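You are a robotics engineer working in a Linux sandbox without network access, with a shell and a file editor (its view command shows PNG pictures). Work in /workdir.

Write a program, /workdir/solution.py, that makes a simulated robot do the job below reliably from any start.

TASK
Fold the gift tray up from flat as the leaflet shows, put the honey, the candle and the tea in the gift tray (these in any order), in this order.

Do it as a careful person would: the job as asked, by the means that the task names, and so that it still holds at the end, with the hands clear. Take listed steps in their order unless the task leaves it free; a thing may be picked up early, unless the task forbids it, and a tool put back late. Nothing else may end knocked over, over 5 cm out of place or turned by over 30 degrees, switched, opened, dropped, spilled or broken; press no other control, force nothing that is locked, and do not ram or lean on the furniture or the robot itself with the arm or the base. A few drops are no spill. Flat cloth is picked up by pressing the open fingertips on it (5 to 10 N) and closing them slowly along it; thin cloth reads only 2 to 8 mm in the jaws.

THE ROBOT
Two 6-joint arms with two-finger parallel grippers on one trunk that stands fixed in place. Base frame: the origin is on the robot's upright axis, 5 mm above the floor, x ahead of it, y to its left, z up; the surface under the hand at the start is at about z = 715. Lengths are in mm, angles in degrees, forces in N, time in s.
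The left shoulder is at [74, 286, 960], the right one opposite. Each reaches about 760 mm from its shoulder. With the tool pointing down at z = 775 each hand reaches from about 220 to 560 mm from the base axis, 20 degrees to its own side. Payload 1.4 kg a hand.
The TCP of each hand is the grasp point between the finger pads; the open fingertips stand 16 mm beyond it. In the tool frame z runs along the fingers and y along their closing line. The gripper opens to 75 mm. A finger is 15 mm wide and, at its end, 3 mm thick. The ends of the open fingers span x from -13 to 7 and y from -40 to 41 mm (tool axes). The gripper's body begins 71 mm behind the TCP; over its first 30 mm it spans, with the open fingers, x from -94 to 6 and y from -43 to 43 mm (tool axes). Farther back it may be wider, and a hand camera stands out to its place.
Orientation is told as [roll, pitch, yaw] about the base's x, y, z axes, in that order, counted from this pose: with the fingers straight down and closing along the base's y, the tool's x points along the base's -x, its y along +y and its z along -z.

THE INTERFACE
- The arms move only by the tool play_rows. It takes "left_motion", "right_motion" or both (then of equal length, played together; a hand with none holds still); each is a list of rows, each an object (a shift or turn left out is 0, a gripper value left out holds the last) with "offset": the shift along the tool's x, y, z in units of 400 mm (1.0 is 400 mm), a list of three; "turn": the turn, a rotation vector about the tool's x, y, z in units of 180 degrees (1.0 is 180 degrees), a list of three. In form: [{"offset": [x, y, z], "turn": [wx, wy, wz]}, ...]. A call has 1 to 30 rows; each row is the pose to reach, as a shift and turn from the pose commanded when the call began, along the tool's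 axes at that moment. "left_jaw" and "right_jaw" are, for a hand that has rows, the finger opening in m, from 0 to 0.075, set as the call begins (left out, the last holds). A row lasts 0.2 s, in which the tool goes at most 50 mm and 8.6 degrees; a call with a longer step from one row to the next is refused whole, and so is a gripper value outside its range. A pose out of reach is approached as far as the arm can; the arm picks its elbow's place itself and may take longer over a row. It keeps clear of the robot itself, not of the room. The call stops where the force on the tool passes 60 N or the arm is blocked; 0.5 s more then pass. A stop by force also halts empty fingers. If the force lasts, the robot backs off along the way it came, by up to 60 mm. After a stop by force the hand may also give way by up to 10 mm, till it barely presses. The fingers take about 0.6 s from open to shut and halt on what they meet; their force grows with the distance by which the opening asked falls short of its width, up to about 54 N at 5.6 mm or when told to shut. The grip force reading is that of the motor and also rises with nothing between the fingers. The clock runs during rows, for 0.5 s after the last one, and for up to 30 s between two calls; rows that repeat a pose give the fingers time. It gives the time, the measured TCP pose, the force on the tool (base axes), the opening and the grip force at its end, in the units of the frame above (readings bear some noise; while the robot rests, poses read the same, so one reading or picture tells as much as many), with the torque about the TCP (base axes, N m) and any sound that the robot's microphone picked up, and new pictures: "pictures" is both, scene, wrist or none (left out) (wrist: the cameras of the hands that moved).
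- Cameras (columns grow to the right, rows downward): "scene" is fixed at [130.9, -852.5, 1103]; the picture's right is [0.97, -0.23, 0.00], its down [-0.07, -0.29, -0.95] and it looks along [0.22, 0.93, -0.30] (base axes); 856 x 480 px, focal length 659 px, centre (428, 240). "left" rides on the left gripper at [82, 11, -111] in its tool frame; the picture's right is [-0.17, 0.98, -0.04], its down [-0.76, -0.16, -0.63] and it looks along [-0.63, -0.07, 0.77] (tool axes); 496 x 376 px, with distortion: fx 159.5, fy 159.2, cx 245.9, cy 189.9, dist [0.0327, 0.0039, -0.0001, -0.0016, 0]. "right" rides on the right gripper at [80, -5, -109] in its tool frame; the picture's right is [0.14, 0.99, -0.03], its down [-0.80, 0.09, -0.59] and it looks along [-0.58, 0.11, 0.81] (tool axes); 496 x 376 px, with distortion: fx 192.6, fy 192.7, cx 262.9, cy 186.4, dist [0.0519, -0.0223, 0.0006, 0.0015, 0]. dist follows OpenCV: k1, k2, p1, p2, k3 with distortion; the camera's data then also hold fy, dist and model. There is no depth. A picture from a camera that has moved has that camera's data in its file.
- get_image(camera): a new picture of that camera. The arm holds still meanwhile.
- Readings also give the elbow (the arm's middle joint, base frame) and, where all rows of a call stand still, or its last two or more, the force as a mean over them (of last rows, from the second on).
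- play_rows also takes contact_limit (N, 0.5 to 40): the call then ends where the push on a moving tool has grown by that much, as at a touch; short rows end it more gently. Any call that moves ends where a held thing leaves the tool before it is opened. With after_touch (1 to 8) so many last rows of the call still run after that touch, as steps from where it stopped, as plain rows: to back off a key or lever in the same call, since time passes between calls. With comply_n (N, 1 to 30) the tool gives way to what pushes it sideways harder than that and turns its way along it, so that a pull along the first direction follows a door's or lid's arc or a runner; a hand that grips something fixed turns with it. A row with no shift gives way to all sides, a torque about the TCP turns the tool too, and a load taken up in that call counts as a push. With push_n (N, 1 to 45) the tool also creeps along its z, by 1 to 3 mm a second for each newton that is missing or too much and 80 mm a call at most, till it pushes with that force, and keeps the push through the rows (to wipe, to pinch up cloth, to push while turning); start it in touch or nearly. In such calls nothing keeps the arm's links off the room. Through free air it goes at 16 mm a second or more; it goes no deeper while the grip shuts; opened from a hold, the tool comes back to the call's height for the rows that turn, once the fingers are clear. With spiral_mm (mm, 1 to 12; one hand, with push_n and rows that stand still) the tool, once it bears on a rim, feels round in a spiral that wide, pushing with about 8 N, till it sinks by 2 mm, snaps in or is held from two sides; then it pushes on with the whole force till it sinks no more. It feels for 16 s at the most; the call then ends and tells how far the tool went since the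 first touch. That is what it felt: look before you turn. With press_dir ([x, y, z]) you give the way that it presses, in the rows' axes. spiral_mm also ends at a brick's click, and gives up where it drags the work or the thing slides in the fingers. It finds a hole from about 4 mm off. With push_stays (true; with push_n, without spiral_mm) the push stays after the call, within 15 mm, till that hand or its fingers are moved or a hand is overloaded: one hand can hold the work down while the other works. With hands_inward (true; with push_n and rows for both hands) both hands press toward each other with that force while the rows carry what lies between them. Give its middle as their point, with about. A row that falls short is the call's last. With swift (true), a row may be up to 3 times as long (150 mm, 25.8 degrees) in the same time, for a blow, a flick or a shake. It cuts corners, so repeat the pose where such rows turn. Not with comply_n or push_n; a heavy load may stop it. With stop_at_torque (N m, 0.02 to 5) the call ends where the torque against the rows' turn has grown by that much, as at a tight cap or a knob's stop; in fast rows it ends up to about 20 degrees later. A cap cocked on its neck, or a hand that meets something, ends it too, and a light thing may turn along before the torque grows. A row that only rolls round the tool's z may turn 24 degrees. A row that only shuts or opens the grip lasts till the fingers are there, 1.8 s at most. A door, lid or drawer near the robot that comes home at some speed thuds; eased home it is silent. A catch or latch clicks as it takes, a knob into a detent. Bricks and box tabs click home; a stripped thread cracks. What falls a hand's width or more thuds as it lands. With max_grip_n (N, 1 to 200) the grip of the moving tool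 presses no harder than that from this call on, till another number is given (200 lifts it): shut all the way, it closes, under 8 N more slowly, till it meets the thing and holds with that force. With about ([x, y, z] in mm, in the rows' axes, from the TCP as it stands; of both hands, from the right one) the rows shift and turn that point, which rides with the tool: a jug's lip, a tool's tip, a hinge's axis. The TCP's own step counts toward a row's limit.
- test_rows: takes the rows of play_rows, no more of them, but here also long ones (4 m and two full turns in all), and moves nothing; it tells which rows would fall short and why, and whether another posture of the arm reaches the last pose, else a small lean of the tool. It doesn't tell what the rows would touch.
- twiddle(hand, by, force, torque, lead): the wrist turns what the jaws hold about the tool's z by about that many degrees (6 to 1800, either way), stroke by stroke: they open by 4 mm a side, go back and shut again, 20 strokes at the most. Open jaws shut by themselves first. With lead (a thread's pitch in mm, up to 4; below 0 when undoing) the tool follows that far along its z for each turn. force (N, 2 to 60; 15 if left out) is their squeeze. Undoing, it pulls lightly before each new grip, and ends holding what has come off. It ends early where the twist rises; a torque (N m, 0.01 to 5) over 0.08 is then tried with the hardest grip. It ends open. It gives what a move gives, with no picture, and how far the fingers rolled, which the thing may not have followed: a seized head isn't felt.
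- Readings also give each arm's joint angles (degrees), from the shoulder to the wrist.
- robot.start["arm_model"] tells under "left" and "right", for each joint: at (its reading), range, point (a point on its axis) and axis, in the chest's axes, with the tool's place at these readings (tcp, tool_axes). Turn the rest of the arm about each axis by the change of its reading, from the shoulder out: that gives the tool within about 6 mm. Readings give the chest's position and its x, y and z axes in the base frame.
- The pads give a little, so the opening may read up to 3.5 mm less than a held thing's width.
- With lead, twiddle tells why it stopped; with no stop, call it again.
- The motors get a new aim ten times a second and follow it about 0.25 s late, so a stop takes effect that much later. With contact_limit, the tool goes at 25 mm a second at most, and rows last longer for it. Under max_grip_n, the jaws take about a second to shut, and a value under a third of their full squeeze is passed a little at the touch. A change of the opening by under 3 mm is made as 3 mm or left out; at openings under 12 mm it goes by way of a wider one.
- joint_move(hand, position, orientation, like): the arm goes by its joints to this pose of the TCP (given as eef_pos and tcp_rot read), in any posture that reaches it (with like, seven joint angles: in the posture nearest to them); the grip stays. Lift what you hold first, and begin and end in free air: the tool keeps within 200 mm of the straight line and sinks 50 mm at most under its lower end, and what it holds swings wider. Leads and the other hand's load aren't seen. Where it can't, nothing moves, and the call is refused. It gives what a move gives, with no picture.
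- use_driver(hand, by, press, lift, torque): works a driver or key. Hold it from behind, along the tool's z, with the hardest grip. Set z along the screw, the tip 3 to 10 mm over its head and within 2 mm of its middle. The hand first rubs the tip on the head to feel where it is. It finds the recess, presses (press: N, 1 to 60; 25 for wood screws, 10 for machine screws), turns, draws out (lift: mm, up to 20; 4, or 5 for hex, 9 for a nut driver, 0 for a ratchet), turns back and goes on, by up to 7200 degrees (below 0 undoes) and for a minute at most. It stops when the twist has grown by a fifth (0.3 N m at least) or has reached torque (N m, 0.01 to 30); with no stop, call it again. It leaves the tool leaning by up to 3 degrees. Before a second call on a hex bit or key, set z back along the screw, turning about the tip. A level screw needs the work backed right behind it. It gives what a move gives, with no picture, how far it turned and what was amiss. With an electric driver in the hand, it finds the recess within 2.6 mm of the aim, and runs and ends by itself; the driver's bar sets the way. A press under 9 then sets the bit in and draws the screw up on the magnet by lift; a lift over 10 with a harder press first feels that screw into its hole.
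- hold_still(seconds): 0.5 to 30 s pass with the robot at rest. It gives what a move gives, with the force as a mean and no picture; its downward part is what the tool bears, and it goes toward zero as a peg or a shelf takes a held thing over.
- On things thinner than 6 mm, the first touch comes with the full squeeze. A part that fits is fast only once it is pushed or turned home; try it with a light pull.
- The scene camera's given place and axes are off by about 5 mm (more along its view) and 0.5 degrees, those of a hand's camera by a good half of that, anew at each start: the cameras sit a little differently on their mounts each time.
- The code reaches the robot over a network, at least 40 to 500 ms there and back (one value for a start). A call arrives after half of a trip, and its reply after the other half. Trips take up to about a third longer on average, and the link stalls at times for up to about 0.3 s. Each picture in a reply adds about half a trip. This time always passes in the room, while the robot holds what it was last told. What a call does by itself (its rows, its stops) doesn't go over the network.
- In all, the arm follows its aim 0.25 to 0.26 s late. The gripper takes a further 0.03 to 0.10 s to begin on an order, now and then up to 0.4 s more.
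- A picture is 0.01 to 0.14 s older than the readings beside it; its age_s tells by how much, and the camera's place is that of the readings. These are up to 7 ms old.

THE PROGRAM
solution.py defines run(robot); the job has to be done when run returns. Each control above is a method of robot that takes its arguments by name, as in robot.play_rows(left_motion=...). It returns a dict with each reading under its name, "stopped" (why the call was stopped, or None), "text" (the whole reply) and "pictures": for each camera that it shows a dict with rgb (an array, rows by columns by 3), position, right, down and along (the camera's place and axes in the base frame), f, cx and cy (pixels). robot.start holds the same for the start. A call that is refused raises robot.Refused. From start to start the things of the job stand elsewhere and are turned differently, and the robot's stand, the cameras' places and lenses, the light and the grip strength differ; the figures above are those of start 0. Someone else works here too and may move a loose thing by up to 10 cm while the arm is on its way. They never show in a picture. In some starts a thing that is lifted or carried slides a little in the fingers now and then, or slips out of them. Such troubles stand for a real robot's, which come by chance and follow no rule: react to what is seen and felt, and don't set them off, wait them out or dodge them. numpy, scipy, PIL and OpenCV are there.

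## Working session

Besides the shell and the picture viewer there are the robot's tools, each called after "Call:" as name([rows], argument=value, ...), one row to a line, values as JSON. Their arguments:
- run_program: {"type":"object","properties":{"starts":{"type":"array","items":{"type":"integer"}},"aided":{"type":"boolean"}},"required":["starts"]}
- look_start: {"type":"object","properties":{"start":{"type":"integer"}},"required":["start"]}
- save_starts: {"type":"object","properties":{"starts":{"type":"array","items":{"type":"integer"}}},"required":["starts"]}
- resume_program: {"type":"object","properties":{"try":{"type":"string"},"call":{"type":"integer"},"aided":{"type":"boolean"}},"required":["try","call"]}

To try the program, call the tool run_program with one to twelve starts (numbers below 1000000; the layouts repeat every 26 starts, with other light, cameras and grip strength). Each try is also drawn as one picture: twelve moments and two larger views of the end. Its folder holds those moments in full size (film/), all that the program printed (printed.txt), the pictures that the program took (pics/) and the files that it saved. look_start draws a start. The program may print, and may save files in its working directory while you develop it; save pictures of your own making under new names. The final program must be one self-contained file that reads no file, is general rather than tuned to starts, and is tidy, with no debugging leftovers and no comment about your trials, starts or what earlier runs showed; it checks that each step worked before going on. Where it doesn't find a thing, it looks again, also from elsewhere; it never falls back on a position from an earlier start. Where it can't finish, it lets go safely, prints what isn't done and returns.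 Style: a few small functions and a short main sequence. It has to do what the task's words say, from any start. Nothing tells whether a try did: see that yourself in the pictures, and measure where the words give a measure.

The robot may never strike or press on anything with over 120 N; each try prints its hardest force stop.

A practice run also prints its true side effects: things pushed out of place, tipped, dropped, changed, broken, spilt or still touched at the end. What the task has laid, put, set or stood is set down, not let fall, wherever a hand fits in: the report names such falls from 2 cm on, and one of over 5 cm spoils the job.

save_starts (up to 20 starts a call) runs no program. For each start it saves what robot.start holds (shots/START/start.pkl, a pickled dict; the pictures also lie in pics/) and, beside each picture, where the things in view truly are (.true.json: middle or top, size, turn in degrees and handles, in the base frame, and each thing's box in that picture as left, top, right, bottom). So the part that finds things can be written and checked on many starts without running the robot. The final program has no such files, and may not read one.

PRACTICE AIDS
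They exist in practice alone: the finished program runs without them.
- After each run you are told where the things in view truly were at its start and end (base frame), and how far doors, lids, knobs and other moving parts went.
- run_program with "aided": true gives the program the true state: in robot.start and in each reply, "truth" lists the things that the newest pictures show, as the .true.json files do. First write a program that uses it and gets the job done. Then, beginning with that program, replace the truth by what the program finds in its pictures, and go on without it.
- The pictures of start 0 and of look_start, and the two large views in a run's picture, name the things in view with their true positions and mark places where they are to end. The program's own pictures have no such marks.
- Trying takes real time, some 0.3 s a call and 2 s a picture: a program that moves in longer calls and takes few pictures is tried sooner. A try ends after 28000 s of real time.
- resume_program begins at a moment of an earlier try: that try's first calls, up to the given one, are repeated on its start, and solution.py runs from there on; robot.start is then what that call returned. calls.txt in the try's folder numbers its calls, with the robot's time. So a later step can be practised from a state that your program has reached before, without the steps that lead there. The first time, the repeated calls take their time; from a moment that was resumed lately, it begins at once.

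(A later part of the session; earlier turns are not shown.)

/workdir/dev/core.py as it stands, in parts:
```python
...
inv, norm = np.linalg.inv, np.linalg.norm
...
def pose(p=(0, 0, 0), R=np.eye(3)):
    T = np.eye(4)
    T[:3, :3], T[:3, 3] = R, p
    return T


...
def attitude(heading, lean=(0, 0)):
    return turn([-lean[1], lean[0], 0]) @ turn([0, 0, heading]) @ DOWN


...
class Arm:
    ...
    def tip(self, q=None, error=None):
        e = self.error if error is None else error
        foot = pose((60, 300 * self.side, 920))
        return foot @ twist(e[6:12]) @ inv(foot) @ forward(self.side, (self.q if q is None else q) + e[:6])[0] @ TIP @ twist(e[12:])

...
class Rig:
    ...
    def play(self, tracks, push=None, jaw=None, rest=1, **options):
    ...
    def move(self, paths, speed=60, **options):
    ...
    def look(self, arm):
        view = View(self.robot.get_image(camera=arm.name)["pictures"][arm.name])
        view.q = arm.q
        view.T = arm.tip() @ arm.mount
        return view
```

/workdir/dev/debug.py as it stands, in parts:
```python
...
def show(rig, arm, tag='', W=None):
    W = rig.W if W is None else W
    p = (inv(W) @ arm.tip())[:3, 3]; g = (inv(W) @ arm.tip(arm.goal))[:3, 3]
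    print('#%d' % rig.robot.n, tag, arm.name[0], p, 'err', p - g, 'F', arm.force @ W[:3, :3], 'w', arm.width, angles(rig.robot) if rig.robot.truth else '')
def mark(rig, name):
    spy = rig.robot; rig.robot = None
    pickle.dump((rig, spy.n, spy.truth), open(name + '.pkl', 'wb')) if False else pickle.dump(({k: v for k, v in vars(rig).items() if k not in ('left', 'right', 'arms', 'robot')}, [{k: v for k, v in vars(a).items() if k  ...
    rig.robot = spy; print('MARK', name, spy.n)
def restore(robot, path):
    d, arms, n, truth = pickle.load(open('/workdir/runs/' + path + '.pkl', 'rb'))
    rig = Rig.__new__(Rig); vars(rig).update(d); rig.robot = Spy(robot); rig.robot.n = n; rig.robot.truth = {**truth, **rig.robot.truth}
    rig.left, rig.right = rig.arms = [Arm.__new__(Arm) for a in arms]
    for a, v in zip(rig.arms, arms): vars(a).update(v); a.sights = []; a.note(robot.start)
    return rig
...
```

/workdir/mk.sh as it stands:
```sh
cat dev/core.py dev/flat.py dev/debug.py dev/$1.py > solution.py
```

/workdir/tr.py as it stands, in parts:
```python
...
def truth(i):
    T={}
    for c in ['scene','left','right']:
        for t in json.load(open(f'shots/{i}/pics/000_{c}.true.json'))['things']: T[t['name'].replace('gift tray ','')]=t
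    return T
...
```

Call:
resume_program(try="008_start25", call=23, aided=true)

```text
start 25: the program ran to its end; ended at 55 s after 14 calls; force stops 0; side effects: gift is still touched; picture: runs/009_start25/film.png
truly, at the start (base frame, mm): gift tray middle [416.0, -82.0, 717.0], turned -97.0 degrees; honey middle [543.0, 363.0, 746.0], turned 72.0 degrees; gift tray inside top [420.0, -82.0, 718.0], turned -97.0 degrees; candle middle [591.0, -423.0, 749.0], turned -9.0 degrees; tea middle [265.0, -357.0, 752.0], turned -104.0 degrees; gift tray right front ear middle [309.0, -199.0, 717.0], turned to 0.0 degrees (shut 90.0, open 0.0); gift tray left front ear middle [340.0, 58.0, 717.0], turned to 0.0 degrees (shut 90.0, open 0.0); gift tray right inner wall middle [393.0, -269.0, 717.0], turned to 0.0 degrees (shut 90.0, open 0.0); gift tray right wall top middle [396.0, -240.0, 717.0], turned to 0.0 degrees (shut 90.0, open 0.0); gift tray right outer wall middle [400.0, -211.0, 717.0], turned to 0.0 degrees (shut 90.0, open 0.0); gift tray front wall middle [323.0, -70.0, 717.0], turned to 0.0 degrees (shut 90.0, open 0.0); gift tray left outer wall middle [431.0, 47.0, 717.0], turned to 0.0 degrees (shut 90.0, open 0.0); gift tray left wall top middle [435.0, 77.0, 717.0], turned to 0.0 degrees (shut 90.0, open 0.0); gift tray left inner wall middle [438.0, 106.0, 717.0], turned to 0.0 degrees (shut 90.0, open 0.0); gift tray right back ear middle [491.0, -221.0, 717.0], turned to 0.0 degrees (shut 90.0, open 0.0); gift tray back wall middle [508.0, -93.0, 717.0], turned to 0.0 degrees (shut 90.0, open 0.0)
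truly, at the end (base frame, mm): gift tray middle [424.0, -77.0, 717.0], turned -99.0 degrees; honey middle [543.0, 363.0, 746.0], turned 72.0 degrees; gift tray inside top [428.0, -78.0, 718.0], turned -99.0 degrees; candle middle [591.0, -423.0, 749.0], turned -9.0 degrees; tea middle [265.0, -357.0, 752.0], turned -104.0 degrees; gift tray right outer wall middle [404.0, -205.0, 717.0], turned to 0.0 degrees (shut 90.0, open 0.0); gift tray front wall middle [332.0, -63.0, 717.0], turned to 0.0 degrees (shut 90.0, open 0.0); gift tray right wall top middle [400.0, -235.0, 717.0], turned to -0.0 degrees (shut 90.0, open 0.0); gift tray left front ear middle [352.0, 65.0, 717.0], turned to 0.0 degrees (shut 90.0, open 0.0); gift tray right back ear middle [495.0, -219.0, 717.0], turned to 0.0 degrees (shut 90.0, open 0.0); gift tray back wall middle [516.0, -91.0, 717.0], turned to 0.0 degrees (shut 90.0, open 0.0); gift tray right front ear middle [314.0, -191.0, 717.0], turned to 0.0 degrees (shut 90.0, open 0.0); gift tray right inner wall middle [395.0, -264.0, 717.0], turned to -0.0 degrees (shut 90.0, open 0.0); gift tray left outer wall middle [443.0, 52.0, 717.0], turned to 0.0 degrees (shut 90.0, open 0.0); gift tray left wall top middle [448.0, 81.0, 717.0], turned to 0.0 degrees (shut 90.0, open 0.0); gift tray left inner wall middle [452.0, 110.0, 717.0], turned to 0.0 degrees (shut 90.0, open 0.0)
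truly, parts that move: gift tray right front ear turns from 90 (shut) to 0 (open) degrees: 0 at the start, 0 to 0 on the way, 0 at the end; gift tray left front ear turns from 90 (shut) to 0 (open) degrees: 0 at the start, 0 to 0 on the way, 0 at the end; gift tray right inner wall turns from 90 (shut) to 0 (open) degrees: 0 at the start, 0 to 0 on the way, -0 at the end; gift tray right wall top turns from 90 (shut) to 0 (open) degrees: 0 at the start, 0 to 0 on the way, -0 at the end; gift tray right outer wall turns from 90 (shut) to 0 (open) degrees: 0 at the start, 0 to 0 on the way, 0 at the end; gift tray front wall turns from 90 (shut) to 0 (open) degrees: 0 at the start, 0 to 0 on the way, 0 at the end; gift tray left outer wall turns from 90 (shut) to 0 (open) degrees: 0 at the start, 0 to 0 on the way, 0 at the end; gift tray left wall top turns from 90 (shut) to 0 (open) degrees: 0 at the start, 0 to 0 on the way, 0 at the end
#25  l [-133.8   63.2   -2.1] err [-3.8  3.2  0.9] F [-5.   3.8  3.7] w 0.0 tray [419, -77, 717] -7 tilt 0 
#26  l [-129.4   62.8   -2.4] err [-10.4   2.8   0.6] F [-5.3  3.1  4.7] w 0.0 tray [419, -77, 717] -7 tilt 0 
#27  l [-111.    67.8    1.1] err [8.  7.8 4.1] F [-2.   1.6  0.9] w 0.0 tray [424, -77, 717] -9 tilt 0 
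#28 5 l [-97.4  62.   13.9] err [22.4  2.  11.4] F [ 1.1 -2.  -2.3] w 0.0 tray [424, -77, 717] -9 tilt 0 
#29 15 l [-94.3  59.7  22.4] err [23.9 -0.3 11.2] F [-0.2 -1.  -2. ] w 0.0 tray [424, -77, 717] -9 tilt 0 
#30 30 l [-94.3  63.5  30.7] err [18.9  3.5  7.2] F [-0.5 -0.3 -1.4] w 0.0 tray [424, -77, 717] -9 tilt 0 
#31 45 l [-88.8  63.6  39.3] err [16.3  3.6  5.2] F [-1.1 -0.3 -1.5] w 0.0 tray [424, -77, 717] -9 tilt 0 
#33 60 l [-89.9  61.3  34.2] err [-0.9  1.3 -0.5] F [-2.7  3.2  1.1] w 0.0 tray [424, -77, 717] -9 tilt 0 
#34 75 l [-79.6  60.3  37.7] err [-0.3  0.3 -0.9] F [-2.3  2.5  0.7] w 0.0 tray [424, -77, 717] -9 tilt 0 
#35 90 l [-70.3  61.3  39.4] err [-1.3  1.3 -0.6] F [-3.2  2.3  0.6] w 0.0 tray [424, -77, 717] -9 tilt 0 
#37 back l [-128.    62.    37.3] err [-3.   2.  -2.7] F [ 3.  -2.5 -0.8] w 0.0 tray [424, -77, 717] -9 tilt 0 
MARK end 37
```

```bash
cd /workdir; cat > dev/e5.py <<'E'
def run(robot):
    rig = restore(robot, '008_start25/ready'); W = rig.W; L, R = rig.arms
    rig.look(L)
    rig.play({R: [R.goal]}, push={R: (0, 0, -20)}, rest=3); show(rig, R)
    F = lambda *f: W[:3, :3] @ f
    edge = -121
    for lean, N in ((-15, 7), (8, 7), (-35, 7)):
        A = attitude(-90, (lean, 0))
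        rig.move({L: [W @ pose((-135, 60, 15), A)]}, speed=60)
        rig.move({L: [W @ pose((edge - 5, 60, 8), A), W @ pose((edge - 4, 60, -3), A)]}, speed=20); show(rig, L)
        rig.move({L: [W @ pose((edge, 60, -3), A)]}, push={L: F(5, 0, -1.5)}, rest=2); show(rig, L)
        rig.play({L: [L.goal]}, push={L: F(N, 0, -1.5)}, rest=2); show(rig, L)
        T0 = inv(W) @ L.tip(); L.goal = L.q; edge = T0[0, 3] - 1
        arc = lambda a: W @ pose((51 - 51 * np.cos(np.radians(a)), 0, 51 * np.sin(np.radians(a)))) @ T0
        for a in (2, 5, 15, 30, 45):
            r = np.radians(a)
            rig.move({L: [arc(a)]}, speed=30, push={L: F(N * np.cos(r), 0, -N * np.sin(r))}); show(rig, L, a)
            if a > 10 and rig.robot.truth['front wall']['now'] < 1: break
        else: break
    rig.look(L)
    for a in (60, 75, 90):
        r = np.radians(a)
        rig.move({L: [W @ pose((-69 - 40 * np.cos(r), 60, 40 * np.sin(r)), A)]}, speed=30); show(rig, L, a)
    rig.look(L)
    rig.move({L: [W @ pose((-125, 60, 40), A)]}, speed=40); show(rig, L, 'back')
    mark(rig, 'end')
E
sh mk.sh e5
```

```text
(no output)
```

Call:
resume_program(try="008_start25", call=23, aided=true)

```text
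start 25: the program ran to its end; ended at 77 s after 29 calls; force stops 0; side effects: gift is still touched; picture: runs/010_start25/film.png
truly, at the start (base frame, mm): gift tray middle [416.0, -82.0, 717.0], turned -97.0 degrees; honey middle [543.0, 363.0, 746.0], turned 72.0 degrees; gift tray inside top [420.0, -82.0, 718.0], turned -97.0 degrees; candle middle [591.0, -423.0, 749.0], turned -9.0 degrees; tea middle [265.0, -357.0, 752.0], turned -104.0 degrees; gift tray right front ear middle [309.0, -199.0, 717.0], turned to 0.0 degrees (shut 90.0, open 0.0); gift tray left front ear middle [340.0, 58.0, 717.0], turned to 0.0 degrees (shut 90.0, open 0.0); gift tray right inner wall middle [393.0, -269.0, 717.0], turned to 0.0 degrees (shut 90.0, open 0.0); gift tray right wall top middle [396.0, -240.0, 717.0], turned to 0.0 degrees (shut 90.0, open 0.0); gift tray right outer wall middle [400.0, -211.0, 717.0], turned to 0.0 degrees (shut 90.0, open 0.0); gift tray front wall middle [323.0, -70.0, 717.0], turned to 0.0 degrees (shut 90.0, open 0.0); gift tray left outer wall middle [431.0, 47.0, 717.0], turned to 0.0 degrees (shut 90.0, open 0.0); gift tray left wall top middle [435.0, 77.0, 717.0], turned to 0.0 degrees (shut 90.0, open 0.0); gift tray left inner wall middle [438.0, 106.0, 717.0], turned to 0.0 degrees (shut 90.0, open 0.0); gift tray right back ear middle [491.0, -221.0, 717.0], turned to 0.0 degrees (shut 90.0, open 0.0); gift tray back wall middle [508.0, -93.0, 717.0], turned to 0.0 degrees (shut 90.0, open 0.0)
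truly, at the end (base frame, mm): gift tray middle [431.0, -79.0, 717.0], turned -102.0 degrees; honey middle [543.0, 363.0, 746.0], turned 72.0 degrees; gift tray inside top [435.0, -79.0, 718.0], turned -102.0 degrees; candle middle [591.0, -423.0, 749.0], turned -9.0 degrees; tea middle [265.0, -357.0, 752.0], turned -104.0 degrees; gift tray right outer wall middle [404.0, -206.0, 717.0], turned to 0.1 degrees (shut 90.0, open 0.0); gift tray front wall middle [339.0, -59.0, 717.0], turned to -0.0 degrees (shut 90.0, open 0.0); gift tray right wall top middle [398.0, -235.0, 717.0], turned to -0.0 degrees (shut 90.0, open 0.0); gift tray right back ear middle [494.0, -224.0, 717.0], turned to 0.0 degrees (shut 90.0, open 0.0); gift tray back wall middle [522.0, -98.0, 717.0], turned to 0.0 degrees (shut 90.0, open 0.0); gift tray left front ear middle [367.0, 67.0, 717.0], turned to 0.0 degrees (shut 90.0, open 0.0); gift tray right front ear middle [314.0, -186.0, 717.0], turned to 0.0 degrees (shut 90.0, open 0.0); gift tray right inner wall middle [392.0, -264.0, 717.0], turned to -0.0 degrees (shut 90.0, open 0.0); gift tray left outer wall middle [457.0, 49.0, 717.0], turned to 0.1 degrees (shut 90.0, open 0.0); gift tray left wall top middle [463.0, 78.0, 717.0], turned to -0.0 degrees (shut 90.0, open 0.0); gift tray left back ear middle [547.0, 29.0, 717.0], turned to 0.0 degrees (shut 90.0, open 0.0)
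truly, parts that move: gift tray right front ear turns from 90 (shut) to 0 (open) degrees: 0 at the start, 0 to 0 on the way, 0 at the end; gift tray left front ear turns from 90 (shut) to 0 (open) degrees: 0 at the start, 0 to 0 on the way, 0 at the end; gift tray right inner wall turns from 90 (shut) to 0 (open) degrees: 0 at the start, 0 to 0 on the way, -0 at the end; gift tray right wall top turns from 90 (shut) to 0 (open) degrees: 0 at the start, 0 to 0 on the way, -0 at the end; gift tray right outer wall turns from 90 (shut) to 0 (open) degrees: 0 at the start, 0 to 0.1 on the way, 0.1 at the end; gift tray front wall turns from 90 (shut) to 0 (open) degrees: 0 at the start, 0 to 0 on the way, -0 at the end; gift tray left outer wall turns from 90 (shut) to 0 (open) degrees: 0 at the start, 0 to 0.1 on the way, 0.1 at the end; gift tray left wall top turns from 90 (shut) to 0 (open) degrees: 0 at the start, 0 to 0 on the way, -0 at the end
#25  r [  3.1 -56.9   3.2] err [3.1 3.1 2.2] F [ 1.  -0.6 23. ] w 0.0 tray [419, -77, 717] -7 tilt 0 
#27  l [-125.8   61.1   -2.3] err [-0.8  1.1  0.7] F [-3.4  2.4  4.1] w 0.0 tray [419, -77, 717] -7 tilt 0 
#28  l [-119.    62.5   -2.1] err [2.  2.5 0.9] F [-5.1  2.2  2.3] w 0.0 tray [420, -77, 717] -7 tilt 0 
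#29  l [-116.7   64.5   -1.7] err [4.3 4.5 1.3] F [-4.4  1.3  0.4] w 0.0 tray [421, -77, 717] -7 tilt 0 
#30 2 l [-98.   69.8   9.9] err [18.7  5.3  9.8] F [ 1.4 -0.2 -0.8] w 0.0 tray [422, -77, 717] -8 tilt 0 
#31 5 l [-92.8  69.6  13.3] err [23.7  5.1 10.6] F [-0.   0.3 -1.9] w 0.0 tray [422, -77, 717] -8 tilt 0 
#32 15 l [-89.8  66.1  21.1] err [25.1  1.6  9.6] F [ 0.2 -2.  -1.9] w 0.0 tray [422, -77, 717] -8 tilt 0 
#34  l [-120.    57.9   -2.3] err [ 1.7 -2.1  0.7] F [-2.9  2.2  4. ] w 0.0 tray [422, -77, 717] -8 tilt 0 
#35  l [-113.5   61.7   -1.2] err [4.2 1.7 1.8] F [-5.9  1.6  1.2] w 0.0 tray [424, -77, 717] -9 tilt 0 
#36  l [-110.8   63.6   -0.9] err [6.8 3.6 2.1] F [-5.6  0.   1.8] w 0.0 tray [425, -77, 717] -10 tilt 0 
#37 2 l [-79.4  72.6  11.8] err [31.4  9.  10.9] F [ 0.3 -0.6 -1.3] w 0.0 tray [426, -77, 717] -10 tilt 0 
#38 5 l [-79.4  72.7  11.9] err [31.2  9.   8.3] F [ 0.2  1.3 -1.5] w 0.0 tray [426, -77, 717] -10 tilt 0 
#39 15 l [-77.4  71.   17.3] err [31.7  7.4  5. ] F [ 0.7 -0.9 -1.7] w 0.0 tray [426, -77, 717] -10 tilt 0 
#41  l [-116.3   60.9   -1.8] err [-0.5  0.9  1.2] F [-3.3  1.4  5.2] w 0.0 tray [426, -77, 717] -10 tilt 0 
#42  l [-109.7   59.8   -1.5] err [ 2.1 -0.2  1.5] F [-5.4  1.6  4.3] w 0.0 tray [426, -77, 717] -10 tilt 0 
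#43  l [-105.3   63.9   -0.9] err [6.5 3.9 2.1] F [-4.9  1.7  1.7] w 0.0 tray [429, -78, 717] -11 tilt 0 
#44 2 l [-91.7  69.8  10. ] err [13.6  6.   9.2] F [-0.  -0.6 -2. ] w 0.0 tray [431, -79, 717] -12 tilt 0 
#45 5 l [-87.6  69.1  14.6] err [17.5  5.2 11.1] F [ 1.5 -0.3 -1.8] w 0.0 tray [431, -79, 717] -12 tilt 0 
#46 15 l [-85.8  67.2  21.1] err [17.8  3.3  8.9] F [-0.4  0.3 -1. ] w 0.0 tray [431, -79, 717] -12 tilt 0 
#48 60 l [-88.9  60.5  34.3] err [ 0.1  0.5 -0.3] F [ 0.2  0.2 -1.5] w 0.0 tray [431, -79, 717] -12 tilt 0 
#49 75 l [-79.9  60.4  38.4] err [-0.6  0.4 -0.3] F [ 0.2  1.2 -0.3] w 0.0 tray [431, -79, 717] -12 tilt 0 
#50 90 l [-69.8  61.8  39.5] err [-0.8  1.8 -0.5] F [-2.1  2.2  1.4] w 0.0 tray [431, -79, 717] -12 tilt 0 
#52 back l [-127.2   61.3   37.1] err [-2.2  1.3 -2.9] F [ 2.1 -1.8 -1.1] w 0.0 tray [431, -79, 717] -12 tilt 0 
MARK end 52
```

```bash
cd /workdir && ls -la . dev runs && cat dev/core.py
```

```text
.:
total 6428
drwxr-xr-x  7 agent agent    4096 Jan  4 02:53 .
drwxr-xr-x 22 root  root     4096 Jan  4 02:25 ..
-rw-r--r--  1 agent agent     385 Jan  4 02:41 a1.py
-rw-r--r--  1 agent agent     937 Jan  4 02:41 a2.py
-rw-r--r--  1 agent agent    1225 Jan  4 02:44 a3.py
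-rw-r--r--  1 agent agent    1740 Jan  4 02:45 a4.py
-rw-r--r--  1 agent agent    1119 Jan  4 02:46 a5.py
-rw-r--r--  1 agent agent     773 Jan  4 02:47 a6.py
-rw-r--r--  1 agent agent     988 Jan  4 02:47 a7.py
-rw-r--r--  1 agent agent     886 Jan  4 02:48 a8.py
-rw-r--r--  1 agent agent    1198 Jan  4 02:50 a9.py
-rw-r--r--  1 agent agent  891398 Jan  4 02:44 cal.pkl
drwxr-xr-x  2 agent agent    4096 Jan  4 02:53 dev
-rw-r--r--  1 agent agent     253 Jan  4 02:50 env.py
-rw-r--r--  1 agent agent    1109 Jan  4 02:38 geo0.py
-rw-r--r--  1 agent agent 1189260 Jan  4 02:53 m1.png
-rw-r--r--  1 agent agent 4390906 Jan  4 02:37 m2.png
-rw-r--r--  1 agent agent      65 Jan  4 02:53 mk.sh
-rw-r--r--  1 agent agent     622 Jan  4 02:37 montage.py
drwxr-xr-x  2 agent agent    4096 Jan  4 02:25 pics
drwxr-xr-x 11 agent agent    4096 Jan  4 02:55 runs
drwxr-xr-x 28 agent agent    4096 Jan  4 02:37 shots
-rw-r--r--  1 agent agent   17055 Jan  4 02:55 solution.py
drwxr-xr-x  3 agent agent    4096 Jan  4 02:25 start0
-rw-r--r--  1 agent agent     696 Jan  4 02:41 tr.py

dev:
total 60
drwxr-xr-x 2 agent agent 4096 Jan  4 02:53 .
drwxr-xr-x 7 agent agent 4096 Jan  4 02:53 ..
-rw-r--r-- 1 agent agent 9128 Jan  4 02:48 core.py
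-rw-r--r-- 1 agent agent 4002 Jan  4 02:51 debug.py
-rw-r--r-- 1 agent agent 1223 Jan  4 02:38 e1.py
-rw-r--r-- 1 agent agent  841 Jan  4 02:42 e2.py
-rw-r--r-- 1 agent agent  623 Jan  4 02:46 e3.py
-rw-r--r-- 1 agent agent 1149 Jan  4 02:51 e4.py
-rw-r--r-- 1 agent agent 1404 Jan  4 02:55 e5.py
-rw-r--r-- 1 agent agent 2521 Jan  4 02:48 flat.py
-rw-r--r-- 1 agent agent 4340 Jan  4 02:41 lib0.py
-rw-r--r-- 1 agent agent 3683 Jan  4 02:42 vis0.py

runs:
total 44
drwxr-xr-x 11 agent agent 4096 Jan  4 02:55 .
drwxr-xr-x  7 agent agent 4096 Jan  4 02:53 ..
drwxr-xr-x  4 agent agent 4096 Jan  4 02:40 003_start2
drwxr-xr-x  4 agent agent 4096 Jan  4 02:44 004_start11
drwxr-xr-x  4 agent agent 4096 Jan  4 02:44 004_start2
drwxr-xr-x  4 agent agent 4096 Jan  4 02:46 005_start7
drwxr-xr-x  4 agent agent 4096 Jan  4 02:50 006_start2
drwxr-xr-x  4 agent agent 4096 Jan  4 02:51 007_start25
drwxr-xr-x  4 agent agent 4096 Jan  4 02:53 008_start25
drwxr-xr-x  4 agent agent 4096 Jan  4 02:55 009_start25
drwxr-xr-x  4 agent agent 4096 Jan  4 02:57 010_start25
import numpy as np
import cv2
from scipy.ndimage import map_coordinates
from scipy.optimize import least_squares
from scipy.spatial.transform import Rotation

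inv, norm = np.linalg.inv, np.linalg.norm
UP = np.array([0.0, 0.0, 1.0])
DOWN = np.diag([-1.0, 1.0, -1.0])


def turn(vector):
    return cv2.Rodrigues(np.radians(np.asarray(vector, float)))[0]


def rotvec(T):
    return np.degrees(Rotation.from_matrix(T[:3, :3]).as_rotvec())


def pose(p=(0, 0, 0), R=np.eye(3)):
    T = np.eye(4)
    T[:3, :3], T[:3, 3] = R, p
    return T


def twist(x):
    return pose(x[:3], turn(x[3:6]))


def apply(T, points):
    return np.asarray(points, float) @ T[:3, :3].T + T[:3, 3]


def blend(A, B, s):
    return pose(A[:3, 3] + s * (B[:3, 3] - A[:3, 3]), A[:3, :3] @ turn(s * rotvec(inv(A) @ B)))


def steps(A, B, mm, degrees):
    return max(1, int(np.ceil(max(norm(A[:3, 3] - B[:3, 3]) / mm, norm(rotvec(inv(A) @ B)) / degrees))))


def attitude(heading, lean=(0, 0)):
    return turn([-lean[1], lean[0], 0]) @ turn([0, 0, heading]) @ DOWN


class View:
    def __init__(self, picture):
        self.rgb = np.asarray(picture["rgb"])
        self.f = np.array([picture["f"], picture.get("fy", picture["f"])])
        self.c = np.array([picture["cx"], picture["cy"]]) - 0.5
        self.dist = np.array(picture.get("dist", np.zeros(5)), float)
        axes = np.array([picture[k] for k in ("right", "down", "along")]).T
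        self.T = pose(picture["position"], Rotation.from_matrix(axes).as_matrix())

    def px(self, P):
        x, y = np.moveaxis(P[..., :2] / np.maximum(P[..., 2:], 1e-3), -1, 0)
        k1, k2, p1, p2, k3 = self.dist
        r = np.minimum(x * x + y * y, 4.0)
        g = 1 + r * (k1 + r * (k2 + r * k3))
        return np.stack([x * g + 2 * p1 * x * y + p2 * (r + 2 * x * x),
                         y * g + 2 * p2 * x * y + p1 * (r + 2 * y * y)], -1) * self.f + self.c


JOINTS = [0, 1, 3, 4, 5, 6]
STIFFNESS = np.radians([80e3, 80e3, 80e3, 40e3, 10e3, 10e3])
TIP = pose((1, 0, 16))


def forward(side, q):
    links = [((60, 300 * side, 960), (0, 0, -side)), ((20.1, 0, 0), (0, 1, 0)), ((0, 0, 264), (0, 1, 0)),
             ((-60, 0, 245), (0, 1, 0)), ((0, 0, 74.4), (-side, 0, 0)), ((0, 0, 0), (0, 0, -side))]
    T, axes, points = np.eye(4), [], []
    for (offset, axis), angle in zip(links, q - np.array([0, 0, 0, 0, 90, 0])):
        T = T @ pose(offset, turn(np.multiply(axis, angle)))
        axes.append(T[:3, :3] @ axis)
        points.append(T[:3, 3])
    return T @ pose((44, 0, 166)), np.array(axes), np.array(points)


def inverse(side, T):
    wrist = apply(T, (-44, 0, -166)) - (60, 300 * side, 960)
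    azimuth = np.degrees(np.arctan2(wrist[1], wrist[0]))
    R = turn([0, 0, -azimuth]) @ T[:3, :3]
    pitch = np.arctan2(R[0, 2], R[2, 2]) % (2 * np.pi)
    r, z = norm(wrist[:2]) - 20.1 - 74.4 * np.sin(pitch), wrist[2] - 74.4 * np.cos(pitch)
    upper, fore = 264, np.hypot(60, 245)
    bend = np.arccos(np.clip((r * r + z * z - upper ** 2 - fore ** 2) / (2 * upper * fore), -1, 1))
    shoulder = np.arctan2(r, z) - np.arctan2(fore * np.sin(bend), upper + fore * np.cos(bend))
    elbow = bend + np.arctan2(60, 245)
    q = np.degrees([0, shoulder, elbow, pitch - shoulder - elbow,
                    side * np.arcsin(np.clip(R[1, 2], -1, 1)), -side * np.arctan2(R[1, 0], R[1, 1])])
    return q + [-side * azimuth, 0, 0, 0, 90, 0]


class Arm:
    def __init__(self, start, name):
        self.name, self.side = name, 1 if name == "left" else -1
        self.limits = np.array(start["arm_model"][name]["range"])[JOINTS]
        self.limits[2, 0] = 25
        self.error = np.zeros(18)
        self.note(start)
        self.sent = self.reading
        self.goal, self.aim = self.q.copy(), self.q.copy()
        self.sense, self.trim, self.push = np.zeros(6), np.zeros(6), np.zeros(3)
        self.mount = inv(self.reading @ TIP) @ View(start["pictures"][name]).T
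        self.sights = []

    def note(self, reply):
        R = Rotation.from_euler("xyz", reply[self.name + "_tcp_rot"], degrees=True).as_matrix()
        self.reading = pose(reply[self.name + "_eef_pos"], R @ DOWN)
        self.q = inverse(self.side, self.reading)
        self.width = reply[self.name + "_gripper_width"]
        self.force = np.array(reply[self.name + "_force"])

    def tip(self, q=None, error=None):
        e = self.error if error is None else error
        foot = pose((60, 300 * self.side, 920))
        return foot @ twist(e[6:12]) @ inv(foot) @ forward(self.side, (self.q if q is None else q) + e[:6])[0] @ TIP @ twist(e[12:])

    def joints(self, T):
        e, foot = self.error, pose((60, 300 * self.side, 920))
        return inverse(self.side, foot @ inv(foot @ twist(e[6:12])) @ T @ inv(TIP @ twist(e[12:]))) - e[:6]

    def margin(self, q):
        return min((q - self.limits[:, 0]).min(), (self.limits[:, 1] - q).min())

    def command(self, q, push):
        self.sense = np.clip(self.sense + (q - self.goal) / 0.1, -1, 1)
        self.goal, self.push = q, push
        T, axes, points = forward(self.side, q)
        torque = np.cross(axes, (T @ TIP)[:3, 3] - points) @ push
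        friction = np.array([0.4, norm((points[4] - points[1])[:2]) / 300, 0.8, 0.7, 0.62, 0.62])
        return q + self.sense * friction + self.trim + torque / STIFFNESS


class Rig:
    def __init__(self, robot):
        self.robot = robot
        self.left, self.right = self.arms = [Arm(robot.start, name) for name in ("left", "right")]

    def play(self, tracks, push=None, jaw=None, rest=1, **options):
        count = max(map(len, tracks.values()))
        rows = {arm: [forward(arm.side, arm.aim)[0]] for arm in tracks}
        before = {arm: arm.push for arm in tracks}
        for i in range(count + rest):
            for arm, track in tracks.items():
                force = np.array((push or {}).get(arm, (0, 0, 0)), float)
                arm.aim = arm.command(track[min(i, len(track) - 1)], force + (before[arm] - force) * max(0, 1 - (i + 1) / min(3, count + rest)))
            new = {arm: forward(arm.side, arm.aim)[0] for arm in tracks}
            n = max(steps(rows[arm][-1], new[arm], 48, 8.3) for arm in tracks)
            for arm in tracks:
                rows[arm] += [blend(rows[arm][-1], new[arm], (k + 1) / n) for k in range(n)]
        total = len(rows[arm])
        for i in range(1, total, 30):
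            call = dict(options)
            for arm in tracks:
                shifts = [inv(arm.sent) @ T for T in rows[arm][i:i + 30]]
                call[arm.name + "_motion"] = [{"offset": (T[:3, 3] / 400).tolist(), "turn": (rotvec(T) / 180).tolist()} for T in shifts]
                arm.sent = rows[arm][i:i + 30][-1]
                if jaw and arm in jaw:
                    call[arm.name + "_jaw"] = jaw[arm] / 1000
            self.reply = self.robot.play_rows(**call)
            for arm in self.arms:
                arm.note(self.reply)
            if self.reply["stopped"]:
                print("STOPPED", self.reply["stopped"])
                break

    def move(self, paths, speed=60, **options):
        paths = {arm: [arm.tip(arm.goal)] + list(path) for arm, path in paths.items()}
        tracks = {arm: [] for arm in paths}
        for k in range(1, max(map(len, paths.values()))):
            legs = {arm: path[k - 1:k + 1] for arm, path in paths.items() if k < len(path)}
            n = max(steps(A, B, speed / 5, min(speed / 12, 7)) for A, B in legs.values())
            for arm, (A, B) in legs.items():
                tracks[arm] += [arm.joints(blend(A, B, (i + 1) / n)) for i in range(n)]
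        for arm in tracks:
            m = min(arm.margin(q) for q in tracks[arm])
            if m < 0: raise RuntimeError("reach %s %s" % (arm.name, min(tracks[arm], key=arm.margin)))
        self.play(tracks, **options)

    def swing(self, goals, **options):
        goals = {arm: arm.joints(T) for arm, T in goals.items()}
        for arm, q in goals.items():
            if arm.margin(q) < 0: raise RuntimeError("reach %s %s" % (arm.name, q))
            arm.trim[:] = 0
        n = 2 + int(max((np.abs(q - arm.goal) / [3, 3, 4, 4, 4, 6]).max() for arm, q in goals.items()))
        ease = np.sin(np.linspace(0, np.pi / 2, n + 1)[1:])
        self.play({arm: [arm.goal + s * (q - arm.goal) for s in ease] for arm, q in goals.items()}, **options)

    def settle(self, *arms, tolerance=1.2):
        for _ in range(3):
            off = [arm for arm in arms if norm(arm.tip()[:3, 3] - arm.tip(arm.goal)[:3, 3]) > tolerance]
            if not off:
                return
            for arm in off:
                miss = arm.goal - arm.q
                short = miss * arm.sense > 0
                arm.trim = np.clip(arm.trim + np.where(short, miss, 0), -1, 1)
                arm.sense = np.where(~short & (np.abs(miss) > 0.1), 0.8 * np.sign(miss), arm.sense)
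            self.play({arm: [arm.goal] for arm in off}, push={arm: arm.push for arm in off})

    def look(self, arm):
        view = View(self.robot.get_image(camera=arm.name)["pictures"][arm.name])
        view.q = arm.q
        view.T = arm.tip() @ arm.mount
        return view
```

```bash
cd /workdir && cat dev/flat.py dev/debug.py dev/e5.py mk.sh env.py tr.py montage.py
```

```text
EDGES = [((120, 0), (120, 98)), ((118.2, 102), (115.4, 136)), ((114.3, 140), (102.8, 162)), ((100, 163.4), (76, 163.4)),
         ((63.7, 168), (61.6, 212)), ((58, 215.4), (51, 215.4)), ((19, 215.4), (0, 215.4))]
def outline(step=5):
    P = []; N = []
    for k, (a, b) in enumerate(EDGES):
        a, b = np.array(a, float), np.array(b, float); L = np.linalg.norm(b - a); n = int(np.ceil(L / step)); d = (b - a) / L
        for s in (np.arange(n) + 0.5) / n:
            for m in ([1, 1], [1, -1], [-1, 1], [-1, -1]):
                P.append([*(a + (b - a) * s) * m, 3]); N.append([*np.array([d[1], -d[0]]) * m, 0])
    return np.array(P), np.array(N)
def edges(v, T, P, N, reach):
    im = v.rgb.astype(np.float32); red = im[..., 0] - im[..., 1]
    P = P.copy(); eye = inv(T)[:3, 3]
    P[((eye - P) * N).sum(1) > 0, 2] = 2.0
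    uv = v.px(apply(T, P)); t = v.px(apply(T, P + np.cross([0, 0, 1], N))) - uv; o = v.px(apply(T, P + N)) - uv
    n = t[:, ::-1] * [1, -1]; n /= np.linalg.norm(n, axis=1)[:, None] + 1e-9; n *= np.sign((n * o).sum(1))[:, None]
    s = np.arange(-reach - 2, reach + 2.01, 0.25)
    S = uv[:, None] + n[:, None] * s[None, :, None]
    prof = map_coordinates(cv2.GaussianBlur(red, (0, 0), 0.8), [S[..., 1], S[..., 0]], order=1, cval=np.nan)
    g = np.nan_to_num(prof[:, 4:-12] - prof[:, 12:-4]); k = g.argmax(1); gm = g.max(1)
    w = np.clip(g - 0.6 * gm[:, None], 0, None) * (np.abs(np.arange(g.shape[1]) - k[:, None]) < 10)
    off = (w * s[8:-8]).sum(1) / (w.sum(1) + 1e-9)
    ok = (gm > 0.4 * np.percentile(gm, 90)) & np.isfinite(prof).all(1) & (apply(T, P)[:, 2] > 20)
    return P, uv + n * off[:, None], n, ok
def fit_flat(v, T, reaches=(30, 20, 12, 6, 3, 3)):
    P0, N = outline()
    for reach in reaches:
        P, uv, n, ok = edges(v, T, P0, N, reach)
        f = lambda x: ((v.px(apply(T @ twist(x), P[ok])) - uv[ok]) * n[ok]).sum(1)
        r = least_squares(lambda x: np.r_[f(x), x * [.02, .02, .02, .1, .1, .1]], np.zeros(6), loss='cauchy', f_scale=reach / 6)
        T = T @ twist(r.x)
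    ok[ok] = np.abs(f(np.zeros(6))) < 0.8
    return T, (P[ok], uv[ok], n[ok])
def calibrate(arm, W):
    prior = np.r_[[3] * 6, 3, 3, 3, 1, 1, 1, 3, 3, 3, .4, .4, .4]
    def f(e):
        R = [e / prior * 2]
        for v, (P, uv, n) in arm.sights:
            R.append(((v.px(apply(inv(arm.tip(v.q, e) @ arm.mount) @ W, P)) - uv) * n).sum(1))
        return np.concatenate(R)
    r = least_squares(f, arm.error, max_nfev=20); arm.error = r.x
    return np.sqrt(np.mean(r.fun ** 2))
import pickle, copy, traceback, os
np.set_printoptions(precision=1, suppress=True, linewidth=220)
class Spy:
    """Development wrapper: counts calls, keeps the truth, snapshots the state."""
    def __init__(s, robot):
        s.robot = robot; s.start = robot.start; s.Refused = robot.Refused; s.n = 0; s.truth = {}; s.note(robot.start); s.shots = []
    def note(s, r):
        s.fresh = {t['name'].replace('gift tray ', ''): t for t in r.get('truth') or []}
        s.truth.update(s.fresh)
        for line in r.get('text', '').split('\n'):
            if not line.startswith(('time', 'left_', 'right_', 'chest', 'taken', 'left joints', 'right joints')): print('   #%d TEXT' % s.n, line)
    def __getattr__(s, name):
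        def call(**kw):
            s.n += 1; r = getattr(s.robot, name)(**kw); s.note(r)
            if r.get('pictures'): s.shots.append((s.n, {c: {k: v for k, v in p.items()} for c, p in r['pictures'].items()}, dict(s.truth), set(s.fresh)))
            return r
        return call
def true_tray(T):
    t = T['gift tray']; yaw = (t['yaw'] + 180) % 180 - 90
    return pose(np.array(t['centre']) - [0, 0, 1.5], turn([0, 0, yaw]))
def angles(spy):
    t = spy.truth['gift tray']; flip = t['yaw'] > 0
    sw = {'left': 'right', 'right': 'left', 'front': 'back', 'back': 'front'} if flip else {}
    out = {}
    for n, v in spy.fresh.items():
        if 'now' in v: out[''.join(sw.get(w, w)[0] for w in n.replace('wall ', '').split()).upper()[:3]] = v['now']
    return 'tray %s %d tilt %d ' % ([int(c) for c in t['centre']], (t['yaw'] + 180) % 180 - 90, t['tilt']) + ' '.join('%s=%d' % (k, v) for k, v in sorted(out.items()) if abs(v) > 0.5)
def show(rig, arm, tag='', W=None):
    W = rig.W if W is None else W
    p = (inv(W) @ arm.tip())[:3, 3]; g = (inv(W) @ arm.tip(arm.goal))[:3, 3]
    print('#%d' % rig.robot.n, tag, arm.name[0], p, 'err', p - g, 'F', arm.force @ W[:3, :3], 'w', arm.width, angles(rig.robot) if rig.robot.truth else '')
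def mark(rig, name):
    spy = rig.robot; rig.robot = None
    pickle.dump((rig, spy.n, spy.truth), open(name + '.pkl', 'wb')) if False else pickle.dump(({k: v for k, v in vars(rig).items() if k not in ('left', 'right', 'arms', 'robot')}, [{k: v for k, v in vars(a).items() if k != 'sights'} for a in rig.arms], spy.n, spy.truth), open(name + '.pkl', 'wb'))
    rig.robot = spy; print('MARK', name, spy.n)
def restore(robot, path):
    d, arms, n, truth = pickle.load(open('/workdir/runs/' + path + '.pkl', 'rb'))
    rig = Rig.__new__(Rig); vars(rig).update(d); rig.robot = Spy(robot); rig.robot.n = n; rig.robot.truth = {**truth, **rig.robot.truth}
    rig.left, rig.right = rig.arms = [Arm.__new__(Arm) for a in arms]
    for a, v in zip(rig.arms, arms): vars(a).update(v); a.sights = []; a.note(robot.start)
    return rig
def adapt(arm, T):
    d = np.array([60, 300 * arm.side, 0]) - T[:3, 3]; d[2] = 0; d /= norm(d)
    for a in range(0, 50, 3):
        U = pose(T[:3, 3], turn(np.cross(UP, d) * a) @ T[:3, :3])
        if arm.margin(arm.joints(U)) > 5: return U
    raise RuntimeError('no reach %s' % arm.joints(T))
def begin(robot):
    rig = Rig(Spy(robot)); W = rig.W = true_tray(rig.robot.truth)
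    for arm in rig.arms:
        v = View(robot.start['pictures'][arm.name]); v.q = arm.q
        T, s = fit_flat(v, inv(v.T) @ W); arm.sights.append((v, s)); calibrate(arm, W)
    rig.swing({a: adapt(a, W @ pose((0, a.side * 160, 200), attitude(0))) for a in rig.arms})
    for p, h, lean in [((0, 150, 170), 0, (0, 0)), ((40, 110, 100), 0, (-15, 20)), ((-40, 140, 100), -60, (0, 20)), ((0, 150, 90), -90, (0, 10)), ((0, 110, 70), -30, (0, 20)), ((0, 150, 110), 40, (0, 10))]:
        rig.swing({a: adapt(a, W @ pose(np.multiply(p, (1, a.side, 1)), attitude(h * a.side, np.multiply(lean, (1, a.side))))) for a in rig.arms}, rest=2)
        for arm in rig.arms:
            v = rig.look(arm); T, s = fit_flat(v, inv(v.T) @ W)
            arm.sights.append((v, s)); rms = calibrate(arm, W)
    print('cal', rms)
    return rig
def run(robot):
    rig = restore(robot, '008_start25/ready'); W = rig.W; L, R = rig.arms
    rig.look(L)
    rig.play({R: [R.goal]}, push={R: (0, 0, -20)}, rest=3); show(rig, R)
    F = lambda *f: W[:3, :3] @ f
    edge = -121
    for lean, N in ((-15, 7), (8, 7), (-35, 7)):
        A = attitude(-90, (lean, 0))
        rig.move({L: [W @ pose((-135, 60, 15), A)]}, speed=60)
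        rig.move({L: [W @ pose((edge - 5, 60, 8), A), W @ pose((edge - 4, 60, -3), A)]}, speed=20); show(rig, L)
        rig.move({L: [W @ pose((edge, 60, -3), A)]}, push={L: F(5, 0, -1.5)}, rest=2); show(rig, L)
        rig.play({L: [L.goal]}, push={L: F(N, 0, -1.5)}, rest=2); show(rig, L)
        T0 = inv(W) @ L.tip(); L.goal = L.q; edge = T0[0, 3] - 1
        arc = lambda a: W @ pose((51 - 51 * np.cos(np.radians(a)), 0, 51 * np.sin(np.radians(a)))) @ T0
        for a in (2, 5, 15, 30, 45):
            r = np.radians(a)
            rig.move({L: [arc(a)]}, speed=30, push={L: F(N * np.cos(r), 0, -N * np.sin(r))}); show(rig, L, a)
            if a > 10 and rig.robot.truth['front wall']['now'] < 1: break
        else: break
    rig.look(L)
    for a in (60, 75, 90):
        r = np.radians(a)
        rig.move({L: [W @ pose((-69 - 40 * np.cos(r), 60, 40 * np.sin(r)), A)]}, speed=30); show(rig, L, a)
    rig.look(L)
    rig.move({L: [W @ pose((-125, 60, 40), A)]}, speed=40); show(rig, L, 'back')
    mark(rig, 'end')
cat dev/core.py dev/flat.py dev/debug.py dev/$1.py > solution.py
for f in ['dev/core.py','dev/flat.py','dev/debug.py']: exec(open(f).read())
from montage import montage
def rot(a,d): return turn(np.eye(3)['xyz'.index(a)]*d)
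exec(open('tr.py').read())
def shot(i): return pickle.load(open(f'shots/{i}/start.pkl','rb'))
import json
def truth(i):
    T={}
    for c in ['scene','left','right']:
        for t in json.load(open(f'shots/{i}/pics/000_{c}.true.json'))['things']: T[t['name'].replace('gift tray ','')]=t
    return T
def traypose(T):
    t=T['gift tray']; yaw=(t['yaw']+180)%180-90
    u=np.zeros(3)
    for n in ['inner wall','wall top','outer wall','front ear','back ear']:
        if 'left '+n in T and 'right '+n in T and abs(T['left '+n]['now'])<1:
            for k in ('centre','pivot'): u+=np.array(T['left '+n][k])-T['right '+n][k]
    if u.any():
        y=(np.degrees(np.arctan2(u[1],u[0])))%180-90
        if abs(y-yaw)<0.8: yaw=y
    return pose(np.array(t['centre'])-[0,0,1.5],rot('z',yaw))
import sys,cv2,numpy as np
def montage(files,cols,out,scale=1.0,labels=None):
    ims=[cv2.imread(f) if isinstance(f,str) else f for f in files]
    ims=[cv2.resize(i,None,fx=scale,fy=scale,interpolation=cv2.INTER_AREA if scale<1 else cv2.INTER_CUBIC) for i in ims]
    h=max(i.shape[0] for i in ims);w=max(i.shape[1] for i in ims)
    rows=(len(ims)+cols-1)//cols
    M=np.zeros((rows*h,cols*w,3),np.uint8)
    for k,i in enumerate(ims):
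        r,c=divmod(k,cols)
        M[r*h:r*h+i.shape[0],c*w:c*w+i.shape[1]]=i
        if labels: cv2.putText(M,str(labels[k]),(c*w+5,r*h+18),0,0.6,(0,255,0),2)
    cv2.imwrite(out,M)
```

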